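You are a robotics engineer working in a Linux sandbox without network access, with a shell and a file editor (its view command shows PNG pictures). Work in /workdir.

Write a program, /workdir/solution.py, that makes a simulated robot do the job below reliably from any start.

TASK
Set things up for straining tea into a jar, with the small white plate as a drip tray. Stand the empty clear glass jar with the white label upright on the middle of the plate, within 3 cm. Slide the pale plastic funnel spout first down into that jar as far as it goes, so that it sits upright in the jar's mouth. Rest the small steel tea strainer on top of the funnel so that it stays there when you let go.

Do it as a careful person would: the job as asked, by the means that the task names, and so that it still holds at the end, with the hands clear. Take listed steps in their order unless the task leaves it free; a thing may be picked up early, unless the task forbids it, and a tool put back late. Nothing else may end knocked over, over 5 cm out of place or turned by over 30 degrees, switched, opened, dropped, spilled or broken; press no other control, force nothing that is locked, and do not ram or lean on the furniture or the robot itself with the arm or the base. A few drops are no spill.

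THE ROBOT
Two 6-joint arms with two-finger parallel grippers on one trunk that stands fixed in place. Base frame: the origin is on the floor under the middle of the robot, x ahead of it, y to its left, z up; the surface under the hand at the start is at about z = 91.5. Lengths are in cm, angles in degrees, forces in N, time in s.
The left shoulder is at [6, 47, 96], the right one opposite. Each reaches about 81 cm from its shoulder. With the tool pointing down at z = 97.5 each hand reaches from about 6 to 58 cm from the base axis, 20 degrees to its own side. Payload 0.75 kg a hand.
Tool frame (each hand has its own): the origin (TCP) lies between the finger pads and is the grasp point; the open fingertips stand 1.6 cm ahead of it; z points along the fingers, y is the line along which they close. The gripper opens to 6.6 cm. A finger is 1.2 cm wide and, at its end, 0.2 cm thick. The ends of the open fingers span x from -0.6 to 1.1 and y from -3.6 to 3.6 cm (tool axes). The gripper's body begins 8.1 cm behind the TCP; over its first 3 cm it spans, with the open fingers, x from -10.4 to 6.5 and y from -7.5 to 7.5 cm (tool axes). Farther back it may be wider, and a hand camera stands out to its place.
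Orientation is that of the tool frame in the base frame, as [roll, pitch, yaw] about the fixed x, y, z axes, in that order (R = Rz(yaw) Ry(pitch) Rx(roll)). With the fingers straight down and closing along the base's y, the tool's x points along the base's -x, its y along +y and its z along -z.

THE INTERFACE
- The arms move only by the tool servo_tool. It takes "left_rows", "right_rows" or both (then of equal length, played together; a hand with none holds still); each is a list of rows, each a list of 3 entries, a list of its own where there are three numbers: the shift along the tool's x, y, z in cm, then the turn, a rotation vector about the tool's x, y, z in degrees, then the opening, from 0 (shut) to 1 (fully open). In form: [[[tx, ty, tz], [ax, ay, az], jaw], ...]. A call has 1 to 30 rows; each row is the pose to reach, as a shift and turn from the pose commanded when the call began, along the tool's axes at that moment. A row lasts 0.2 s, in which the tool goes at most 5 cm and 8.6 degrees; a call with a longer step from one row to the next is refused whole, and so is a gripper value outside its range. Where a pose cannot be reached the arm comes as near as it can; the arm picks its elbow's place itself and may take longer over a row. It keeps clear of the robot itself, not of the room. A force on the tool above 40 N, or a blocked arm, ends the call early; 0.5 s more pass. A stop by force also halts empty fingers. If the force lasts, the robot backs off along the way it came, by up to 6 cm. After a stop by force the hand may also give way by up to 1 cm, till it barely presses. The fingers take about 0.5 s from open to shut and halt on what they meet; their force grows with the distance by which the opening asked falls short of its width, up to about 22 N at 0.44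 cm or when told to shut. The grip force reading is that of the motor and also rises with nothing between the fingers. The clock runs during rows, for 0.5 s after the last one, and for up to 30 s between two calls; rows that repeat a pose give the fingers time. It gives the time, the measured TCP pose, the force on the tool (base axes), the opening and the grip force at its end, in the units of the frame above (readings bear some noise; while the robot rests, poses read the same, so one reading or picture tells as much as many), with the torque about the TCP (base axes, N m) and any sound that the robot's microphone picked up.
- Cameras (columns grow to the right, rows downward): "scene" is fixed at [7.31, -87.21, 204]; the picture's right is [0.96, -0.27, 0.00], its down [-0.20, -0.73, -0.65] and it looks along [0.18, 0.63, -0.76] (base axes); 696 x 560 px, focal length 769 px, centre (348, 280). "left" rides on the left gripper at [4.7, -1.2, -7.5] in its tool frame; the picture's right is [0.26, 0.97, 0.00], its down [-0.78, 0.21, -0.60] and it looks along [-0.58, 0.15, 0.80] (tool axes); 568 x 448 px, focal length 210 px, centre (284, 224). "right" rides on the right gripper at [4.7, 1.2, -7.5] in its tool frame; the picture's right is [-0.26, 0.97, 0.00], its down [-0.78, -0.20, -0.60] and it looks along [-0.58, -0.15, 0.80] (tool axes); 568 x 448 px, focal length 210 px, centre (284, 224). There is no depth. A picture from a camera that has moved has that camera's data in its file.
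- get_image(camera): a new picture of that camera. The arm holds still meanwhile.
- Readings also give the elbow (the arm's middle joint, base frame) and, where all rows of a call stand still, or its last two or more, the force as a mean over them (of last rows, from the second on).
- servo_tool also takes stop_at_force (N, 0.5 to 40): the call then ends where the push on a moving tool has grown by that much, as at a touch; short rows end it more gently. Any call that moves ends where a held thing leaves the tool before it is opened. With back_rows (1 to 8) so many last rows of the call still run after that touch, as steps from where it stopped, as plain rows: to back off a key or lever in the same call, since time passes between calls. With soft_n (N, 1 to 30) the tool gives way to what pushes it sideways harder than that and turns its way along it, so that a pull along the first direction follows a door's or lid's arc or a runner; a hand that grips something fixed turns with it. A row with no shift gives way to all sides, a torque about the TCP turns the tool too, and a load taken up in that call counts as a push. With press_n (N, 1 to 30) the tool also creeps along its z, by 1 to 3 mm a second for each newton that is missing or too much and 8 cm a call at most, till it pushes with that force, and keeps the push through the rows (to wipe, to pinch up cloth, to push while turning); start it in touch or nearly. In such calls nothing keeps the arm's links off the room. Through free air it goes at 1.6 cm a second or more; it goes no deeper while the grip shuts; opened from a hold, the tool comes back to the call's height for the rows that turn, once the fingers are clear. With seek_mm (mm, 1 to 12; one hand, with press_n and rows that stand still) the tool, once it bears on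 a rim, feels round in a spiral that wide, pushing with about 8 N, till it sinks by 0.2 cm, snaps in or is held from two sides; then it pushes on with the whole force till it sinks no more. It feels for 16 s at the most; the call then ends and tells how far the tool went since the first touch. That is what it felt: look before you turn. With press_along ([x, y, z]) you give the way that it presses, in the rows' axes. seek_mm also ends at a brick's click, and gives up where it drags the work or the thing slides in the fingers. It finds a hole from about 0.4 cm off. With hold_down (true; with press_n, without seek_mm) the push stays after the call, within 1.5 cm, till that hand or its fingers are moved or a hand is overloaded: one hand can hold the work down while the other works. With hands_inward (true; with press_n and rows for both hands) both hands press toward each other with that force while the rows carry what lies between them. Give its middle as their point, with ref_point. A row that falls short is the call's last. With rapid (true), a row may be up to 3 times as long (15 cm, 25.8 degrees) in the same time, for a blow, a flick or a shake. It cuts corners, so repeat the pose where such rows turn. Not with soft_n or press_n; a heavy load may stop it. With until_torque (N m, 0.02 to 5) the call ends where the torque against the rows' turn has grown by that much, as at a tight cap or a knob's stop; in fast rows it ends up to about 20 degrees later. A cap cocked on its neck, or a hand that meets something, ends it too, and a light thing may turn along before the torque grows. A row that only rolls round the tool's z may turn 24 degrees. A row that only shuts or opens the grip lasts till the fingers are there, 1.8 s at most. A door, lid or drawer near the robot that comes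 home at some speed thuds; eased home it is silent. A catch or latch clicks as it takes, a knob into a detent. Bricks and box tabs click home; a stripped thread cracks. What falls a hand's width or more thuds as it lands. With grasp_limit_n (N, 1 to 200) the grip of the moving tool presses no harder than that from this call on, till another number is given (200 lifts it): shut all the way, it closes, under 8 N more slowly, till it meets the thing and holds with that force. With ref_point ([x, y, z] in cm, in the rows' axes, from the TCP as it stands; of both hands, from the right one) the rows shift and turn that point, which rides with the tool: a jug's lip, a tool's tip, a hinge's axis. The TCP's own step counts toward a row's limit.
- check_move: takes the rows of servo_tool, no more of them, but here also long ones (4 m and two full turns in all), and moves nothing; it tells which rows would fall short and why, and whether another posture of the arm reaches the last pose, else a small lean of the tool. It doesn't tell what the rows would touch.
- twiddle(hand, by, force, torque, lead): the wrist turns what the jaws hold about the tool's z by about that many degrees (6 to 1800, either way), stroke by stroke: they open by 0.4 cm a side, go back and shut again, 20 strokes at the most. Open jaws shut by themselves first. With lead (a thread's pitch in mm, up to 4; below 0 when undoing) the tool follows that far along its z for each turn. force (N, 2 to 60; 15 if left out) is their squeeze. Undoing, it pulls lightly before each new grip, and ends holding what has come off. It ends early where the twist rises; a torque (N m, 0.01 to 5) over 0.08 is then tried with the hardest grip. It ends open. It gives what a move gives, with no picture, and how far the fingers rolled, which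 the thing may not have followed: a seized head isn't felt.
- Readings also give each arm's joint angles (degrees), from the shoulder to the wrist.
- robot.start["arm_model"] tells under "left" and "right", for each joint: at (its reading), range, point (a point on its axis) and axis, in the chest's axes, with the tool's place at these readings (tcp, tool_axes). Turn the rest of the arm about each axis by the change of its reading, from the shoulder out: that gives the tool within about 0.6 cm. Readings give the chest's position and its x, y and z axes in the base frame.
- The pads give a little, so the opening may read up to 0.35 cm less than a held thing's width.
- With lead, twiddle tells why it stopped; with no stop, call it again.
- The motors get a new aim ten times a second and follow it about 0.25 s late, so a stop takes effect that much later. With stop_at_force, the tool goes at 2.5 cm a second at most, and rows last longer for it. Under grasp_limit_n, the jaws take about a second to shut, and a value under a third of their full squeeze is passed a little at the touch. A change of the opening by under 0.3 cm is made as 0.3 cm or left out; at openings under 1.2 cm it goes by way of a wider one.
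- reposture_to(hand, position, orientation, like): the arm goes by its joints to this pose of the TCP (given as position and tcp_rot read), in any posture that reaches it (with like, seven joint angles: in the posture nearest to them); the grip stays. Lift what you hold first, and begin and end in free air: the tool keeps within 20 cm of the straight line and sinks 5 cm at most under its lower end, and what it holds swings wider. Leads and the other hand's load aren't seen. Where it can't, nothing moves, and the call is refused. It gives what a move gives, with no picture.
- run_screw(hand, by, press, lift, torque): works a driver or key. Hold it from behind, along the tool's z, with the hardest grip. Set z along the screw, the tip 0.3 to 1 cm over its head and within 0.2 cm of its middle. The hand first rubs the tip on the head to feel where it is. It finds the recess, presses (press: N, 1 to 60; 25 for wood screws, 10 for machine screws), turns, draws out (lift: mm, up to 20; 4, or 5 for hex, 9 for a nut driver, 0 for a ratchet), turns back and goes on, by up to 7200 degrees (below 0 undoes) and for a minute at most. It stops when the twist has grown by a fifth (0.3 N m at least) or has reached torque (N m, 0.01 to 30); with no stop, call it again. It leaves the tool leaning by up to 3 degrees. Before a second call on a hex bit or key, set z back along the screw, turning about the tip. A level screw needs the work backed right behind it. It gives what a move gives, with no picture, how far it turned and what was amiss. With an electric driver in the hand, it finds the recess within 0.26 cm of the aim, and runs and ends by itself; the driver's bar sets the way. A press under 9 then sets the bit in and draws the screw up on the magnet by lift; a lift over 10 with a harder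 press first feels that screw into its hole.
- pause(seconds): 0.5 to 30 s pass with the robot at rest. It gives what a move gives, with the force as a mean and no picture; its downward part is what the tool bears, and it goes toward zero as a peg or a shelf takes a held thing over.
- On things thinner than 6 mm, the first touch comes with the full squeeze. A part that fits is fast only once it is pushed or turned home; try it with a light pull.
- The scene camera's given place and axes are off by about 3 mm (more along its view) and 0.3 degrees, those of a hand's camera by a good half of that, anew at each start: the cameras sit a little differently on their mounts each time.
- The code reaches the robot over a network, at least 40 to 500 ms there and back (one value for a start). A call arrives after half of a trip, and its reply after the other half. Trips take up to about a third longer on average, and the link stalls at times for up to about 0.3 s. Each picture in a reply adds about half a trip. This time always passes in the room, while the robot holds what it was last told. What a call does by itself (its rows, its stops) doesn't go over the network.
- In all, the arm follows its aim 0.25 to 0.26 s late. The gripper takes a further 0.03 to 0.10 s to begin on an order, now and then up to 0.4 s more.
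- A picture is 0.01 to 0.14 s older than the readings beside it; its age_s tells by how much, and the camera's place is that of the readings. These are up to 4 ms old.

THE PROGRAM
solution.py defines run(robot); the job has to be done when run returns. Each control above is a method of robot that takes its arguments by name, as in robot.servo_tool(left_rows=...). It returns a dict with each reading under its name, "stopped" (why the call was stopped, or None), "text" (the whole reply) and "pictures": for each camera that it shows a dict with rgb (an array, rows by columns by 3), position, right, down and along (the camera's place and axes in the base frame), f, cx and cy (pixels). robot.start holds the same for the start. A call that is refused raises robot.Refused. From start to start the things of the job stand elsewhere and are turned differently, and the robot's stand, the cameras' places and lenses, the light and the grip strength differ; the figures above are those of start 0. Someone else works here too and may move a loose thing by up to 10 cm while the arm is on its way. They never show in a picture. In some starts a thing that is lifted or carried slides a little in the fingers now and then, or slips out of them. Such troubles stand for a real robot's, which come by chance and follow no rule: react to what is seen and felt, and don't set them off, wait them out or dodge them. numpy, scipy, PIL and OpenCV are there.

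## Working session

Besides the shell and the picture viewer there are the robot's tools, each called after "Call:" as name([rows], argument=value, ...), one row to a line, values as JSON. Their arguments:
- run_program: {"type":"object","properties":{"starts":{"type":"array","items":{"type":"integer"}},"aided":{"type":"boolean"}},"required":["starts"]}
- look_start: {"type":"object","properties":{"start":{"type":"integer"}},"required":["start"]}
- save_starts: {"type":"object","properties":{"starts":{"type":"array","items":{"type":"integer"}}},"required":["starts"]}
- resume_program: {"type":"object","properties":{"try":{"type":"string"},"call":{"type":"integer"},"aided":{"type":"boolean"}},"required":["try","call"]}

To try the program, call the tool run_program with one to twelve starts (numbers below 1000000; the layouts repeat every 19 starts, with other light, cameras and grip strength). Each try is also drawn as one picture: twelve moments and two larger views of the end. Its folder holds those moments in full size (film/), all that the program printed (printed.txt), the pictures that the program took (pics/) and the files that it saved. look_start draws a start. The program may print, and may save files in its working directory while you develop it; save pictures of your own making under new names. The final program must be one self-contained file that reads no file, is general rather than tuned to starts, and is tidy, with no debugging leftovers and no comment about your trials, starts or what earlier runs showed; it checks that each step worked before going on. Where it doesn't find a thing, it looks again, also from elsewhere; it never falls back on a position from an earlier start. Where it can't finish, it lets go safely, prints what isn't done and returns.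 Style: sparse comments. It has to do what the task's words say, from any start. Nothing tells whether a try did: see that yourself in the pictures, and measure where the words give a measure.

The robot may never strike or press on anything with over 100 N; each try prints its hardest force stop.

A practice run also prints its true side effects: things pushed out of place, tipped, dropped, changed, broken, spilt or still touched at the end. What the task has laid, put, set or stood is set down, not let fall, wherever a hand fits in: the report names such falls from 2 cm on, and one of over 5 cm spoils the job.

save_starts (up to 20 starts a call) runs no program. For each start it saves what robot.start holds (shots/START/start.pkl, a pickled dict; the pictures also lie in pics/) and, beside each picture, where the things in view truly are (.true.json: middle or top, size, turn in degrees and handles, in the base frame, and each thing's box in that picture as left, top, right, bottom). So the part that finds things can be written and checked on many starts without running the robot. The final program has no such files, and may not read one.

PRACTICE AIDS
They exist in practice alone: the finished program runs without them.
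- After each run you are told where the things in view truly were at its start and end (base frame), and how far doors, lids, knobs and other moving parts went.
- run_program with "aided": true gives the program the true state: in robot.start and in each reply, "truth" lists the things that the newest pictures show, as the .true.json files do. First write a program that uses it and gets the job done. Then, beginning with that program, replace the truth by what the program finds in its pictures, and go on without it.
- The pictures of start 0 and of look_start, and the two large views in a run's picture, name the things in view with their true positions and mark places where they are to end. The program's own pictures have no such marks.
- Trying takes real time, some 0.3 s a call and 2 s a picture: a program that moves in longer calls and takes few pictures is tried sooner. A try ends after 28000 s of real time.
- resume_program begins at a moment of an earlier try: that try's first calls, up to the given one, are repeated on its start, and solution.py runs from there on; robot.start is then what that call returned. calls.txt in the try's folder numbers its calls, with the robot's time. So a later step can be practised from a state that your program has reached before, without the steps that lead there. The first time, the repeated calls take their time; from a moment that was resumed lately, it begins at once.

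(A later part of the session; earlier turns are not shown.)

View /workdir/pics/m0.png

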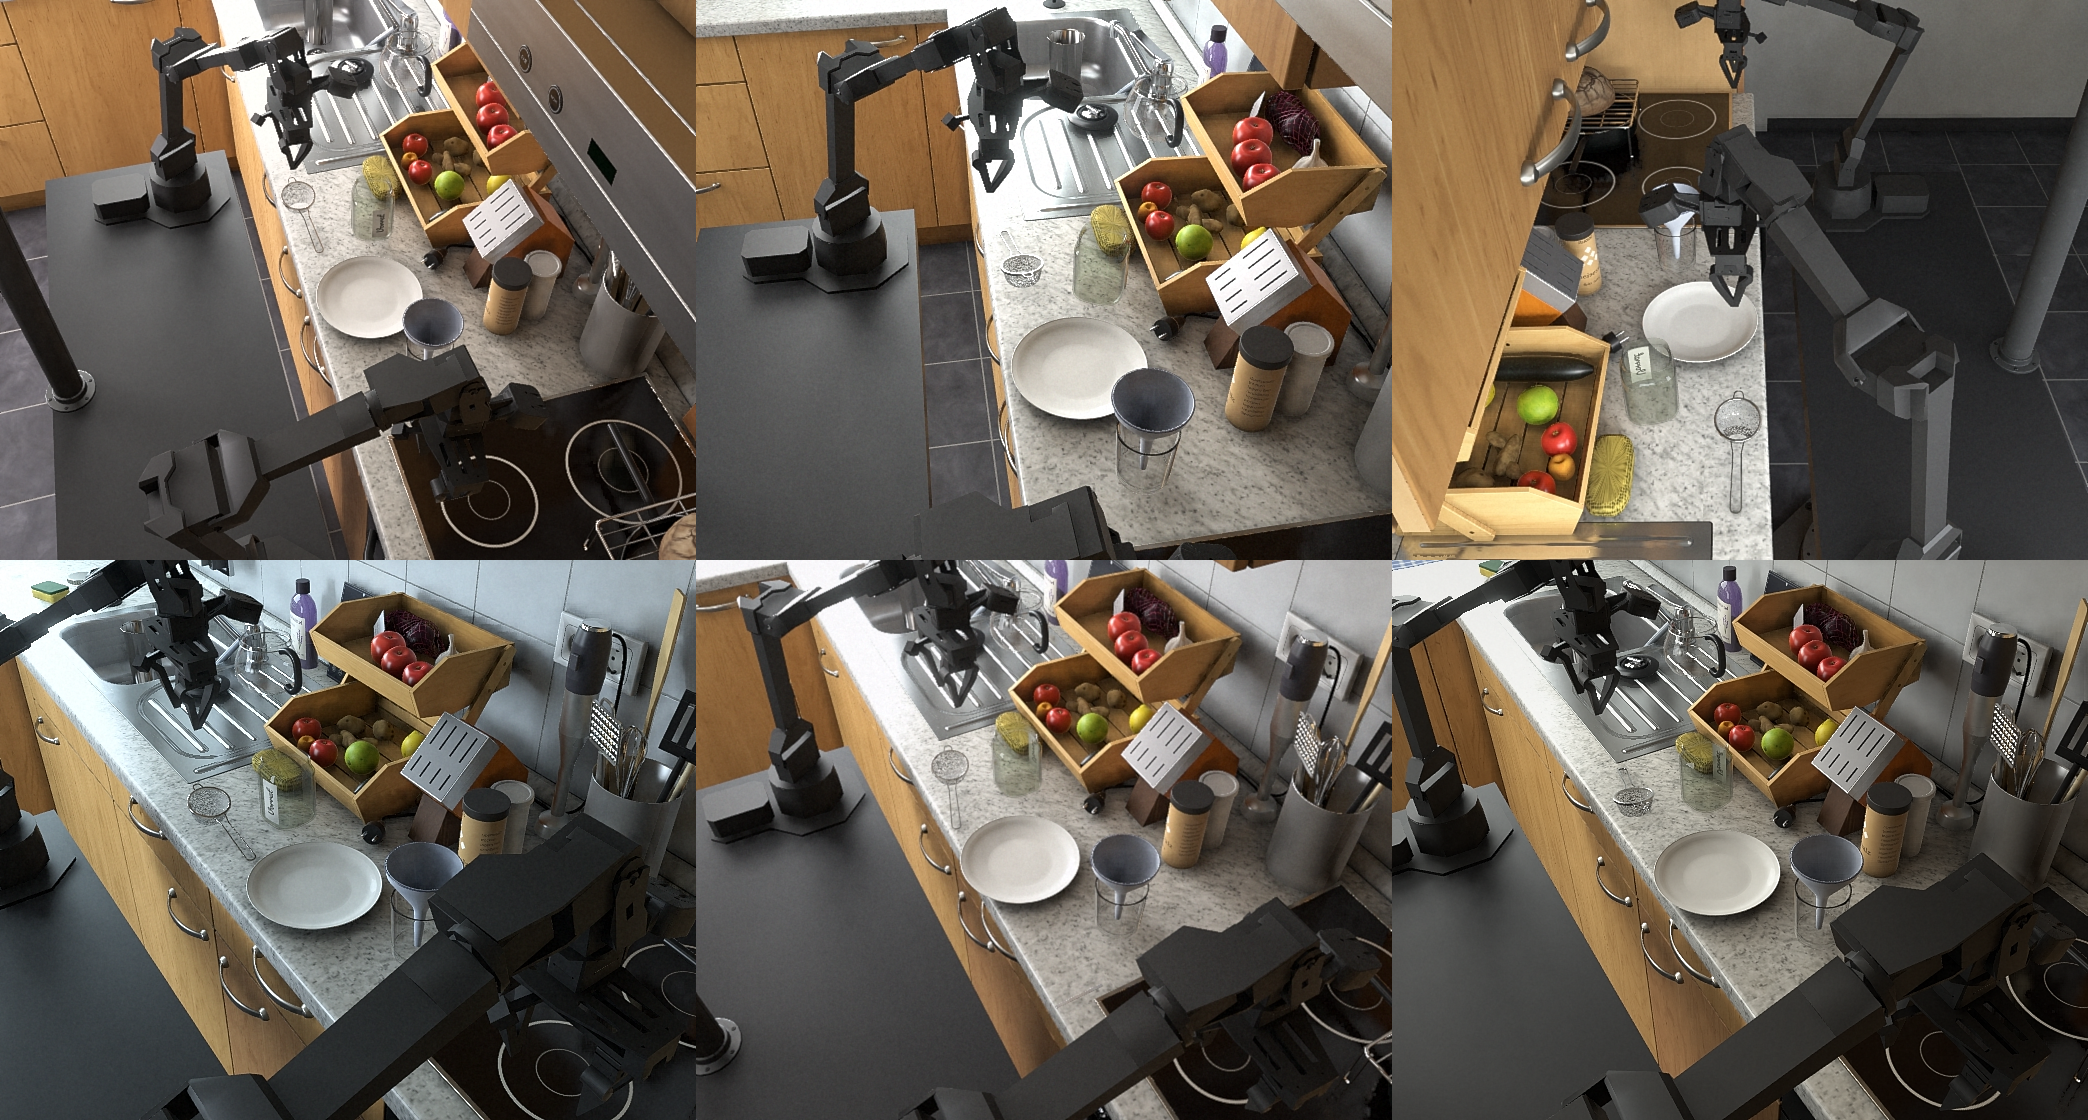

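View /workdir/pics/m1.png

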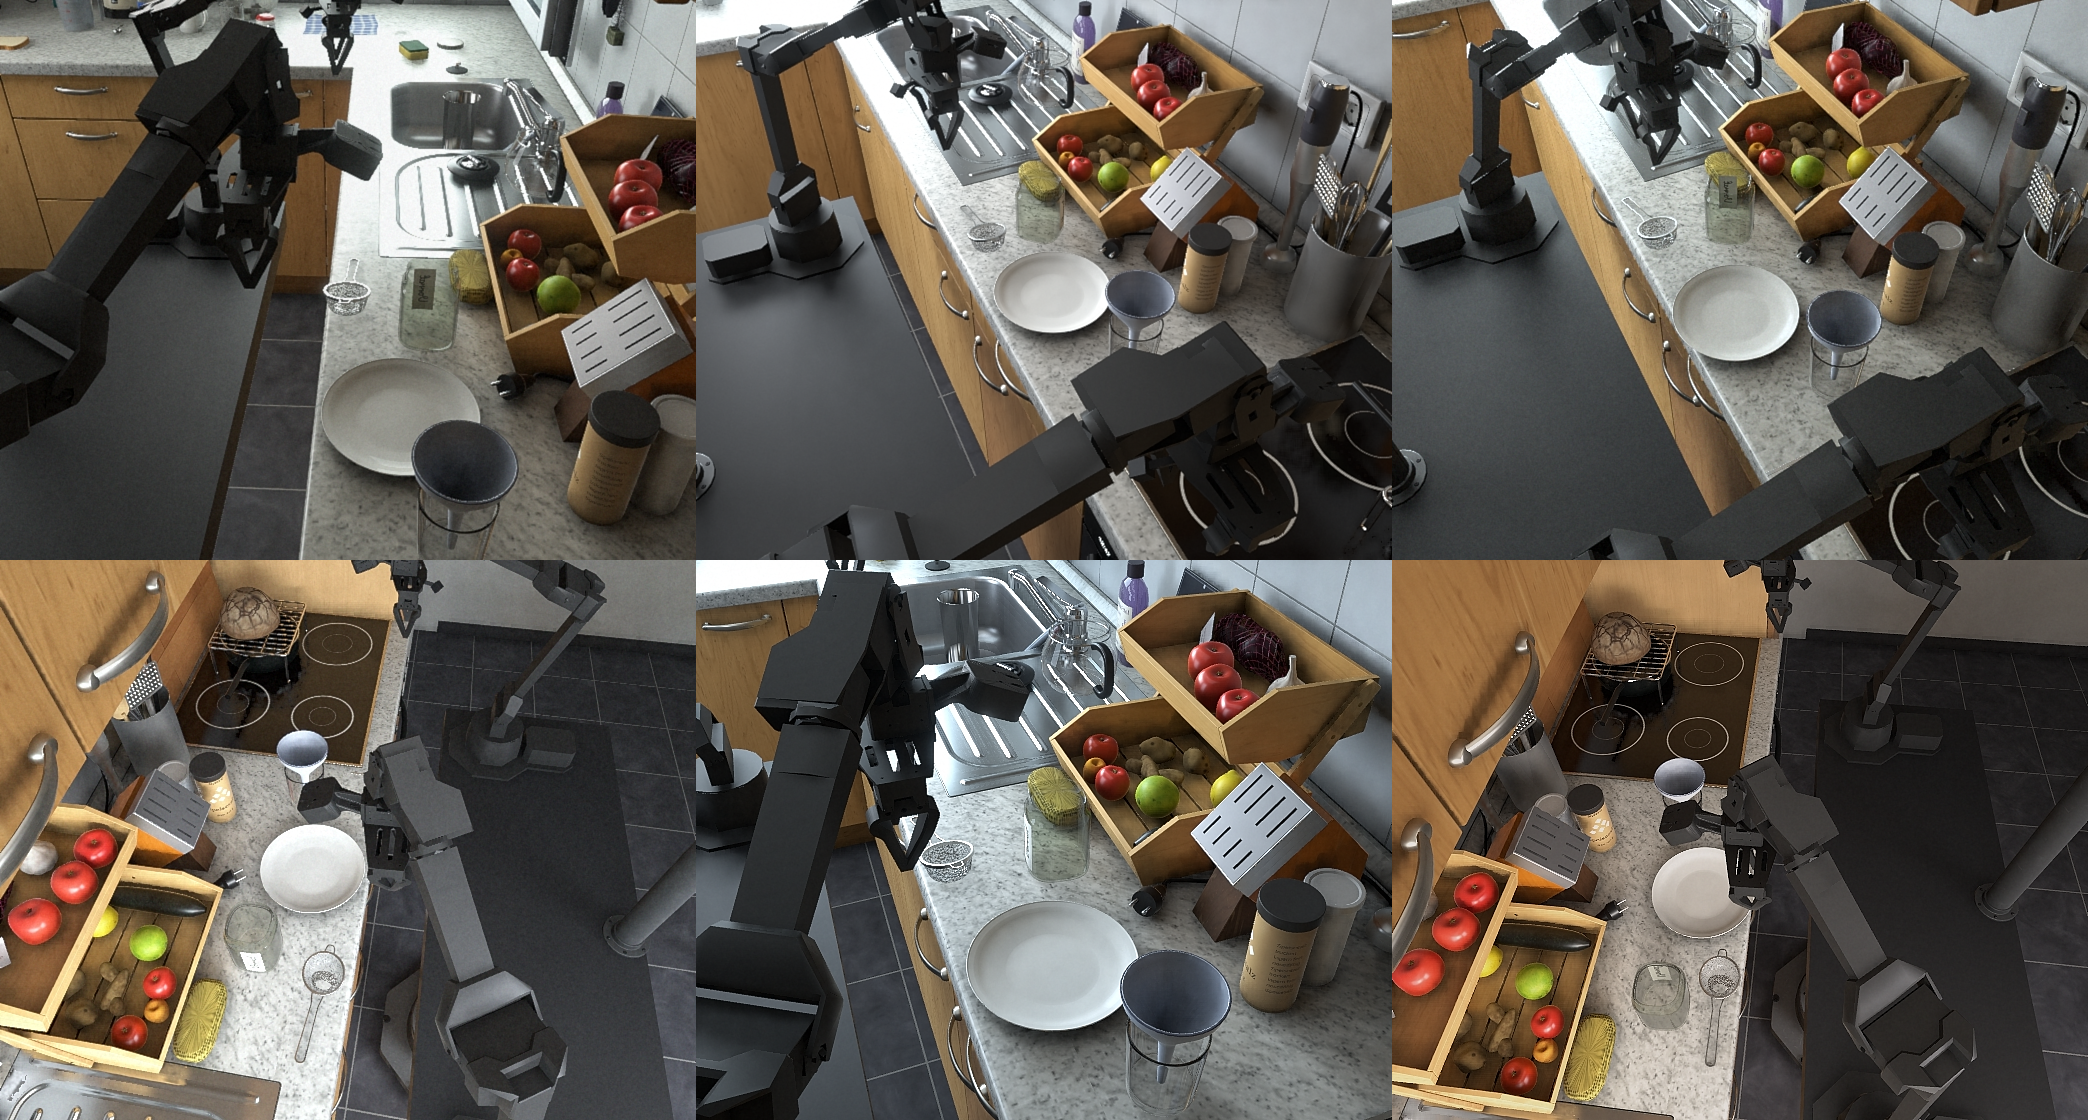

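View /workdir/pics/m2.png

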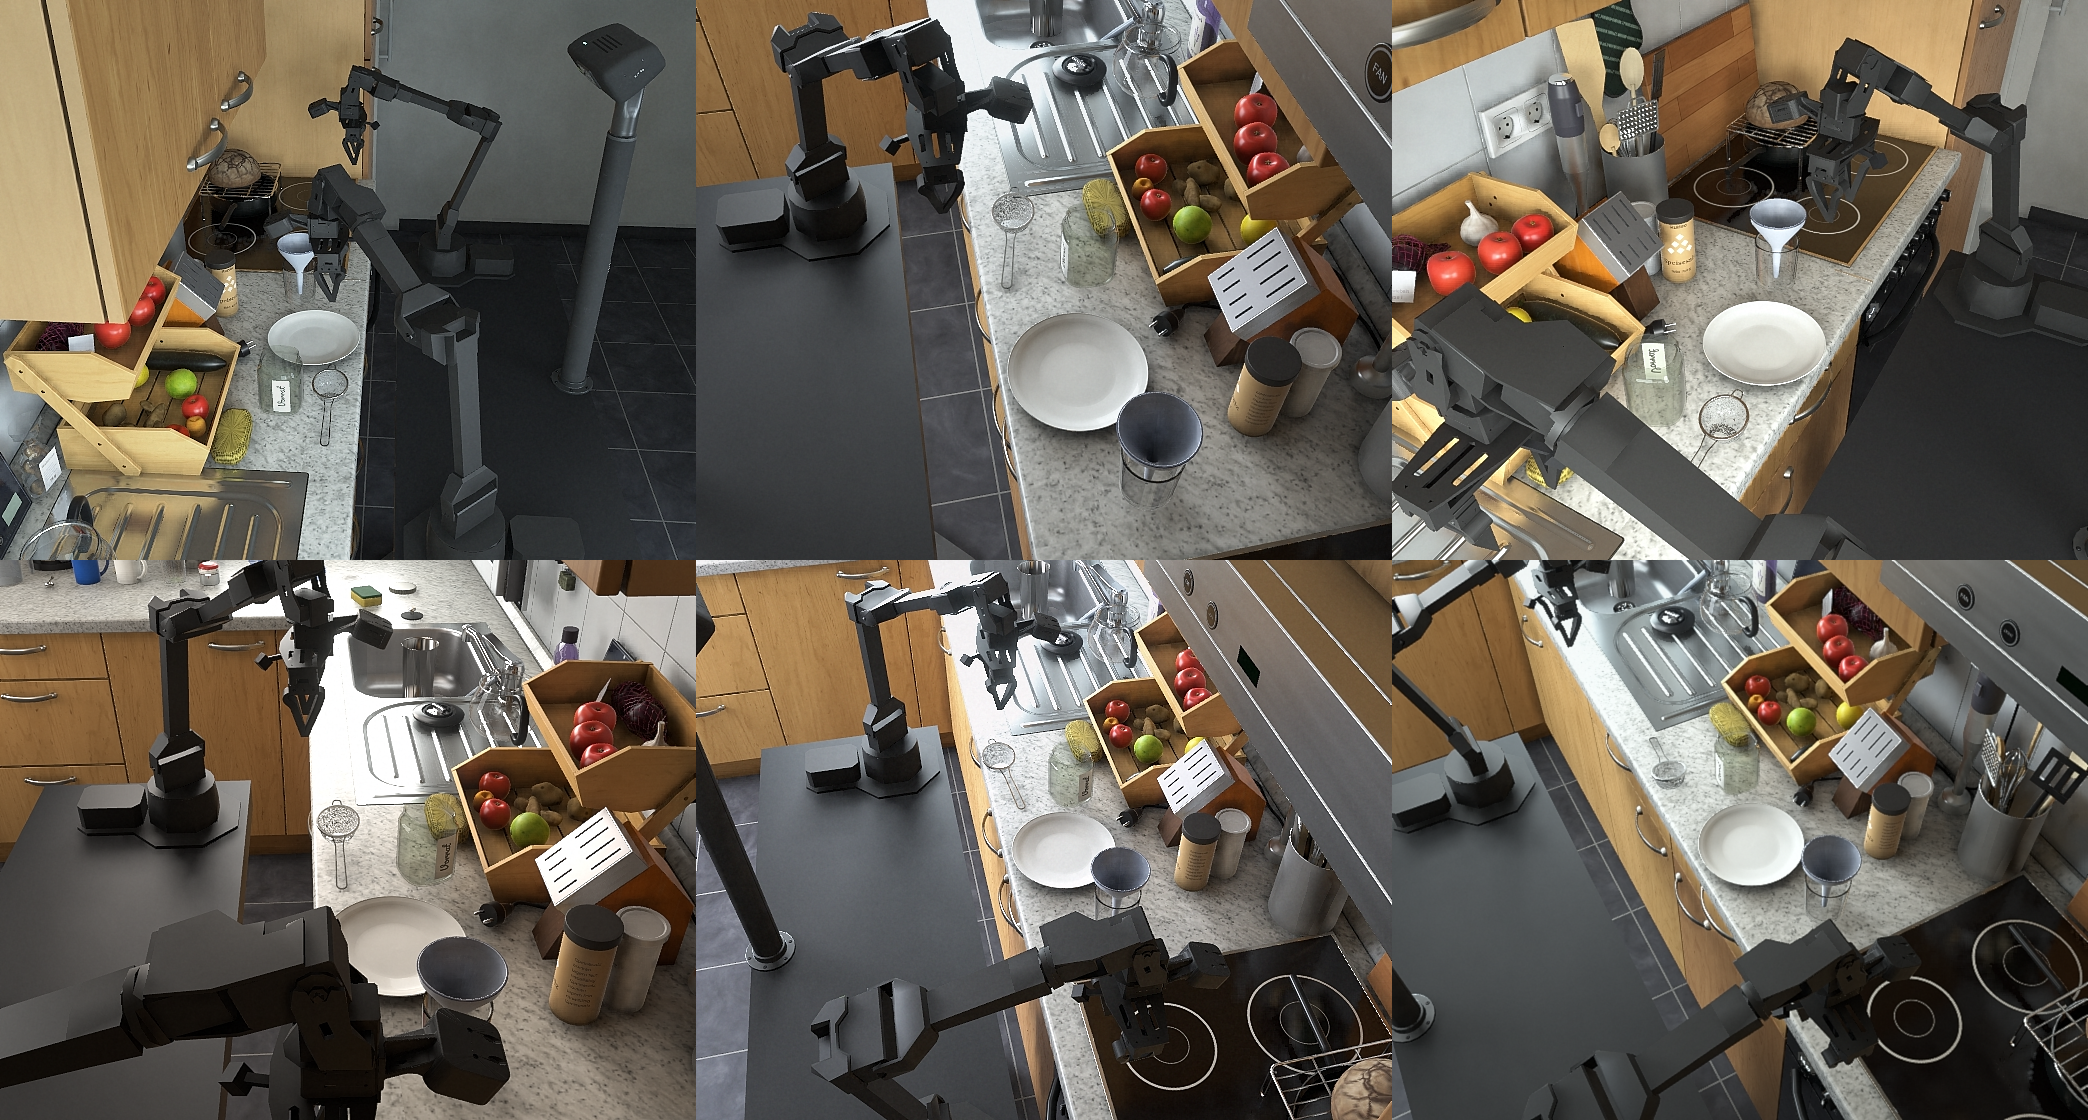

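```bash
cd /workdir; cat > crops.py <<'E'
import json,sys
from PIL import Image
name=sys.argv[1]; cam=sys.argv[2]
W=Image.new('RGB',(400*5,400*4))
for i in range(19):
    im=Image.open(f'shots/{i}/pics/000_{cam}.png')
    for t in json.load(open(f'shots/{i}/pics/000_{cam}.true.json'))['things']:
        if t['name']==name and 'box' in t:
            b=t['box'];cx=(b[0]+b[2])/2;cy=(b[1]+b[3])/2;h=max(b[2]-b[0],b[3]-b[1])*0.6
            W.paste(im.crop((int(cx-h),int(cy-h),int(cx+h),int(cy+h))).resize((400,400),Image.BICUBIC),(400*(i%5),400*(i//5)))
W.save('pics/c_'+name.split()[-1]+'_'+cam+'.png')
E
python3 crops.py "glass jar" scene; python3 crops.py "tea strainer" scene; python3 crops.py "funnel" scene;python3 crops.py "glass jar" left; python3 crops.py "tea strainer" left
```

```text
(no output)
```

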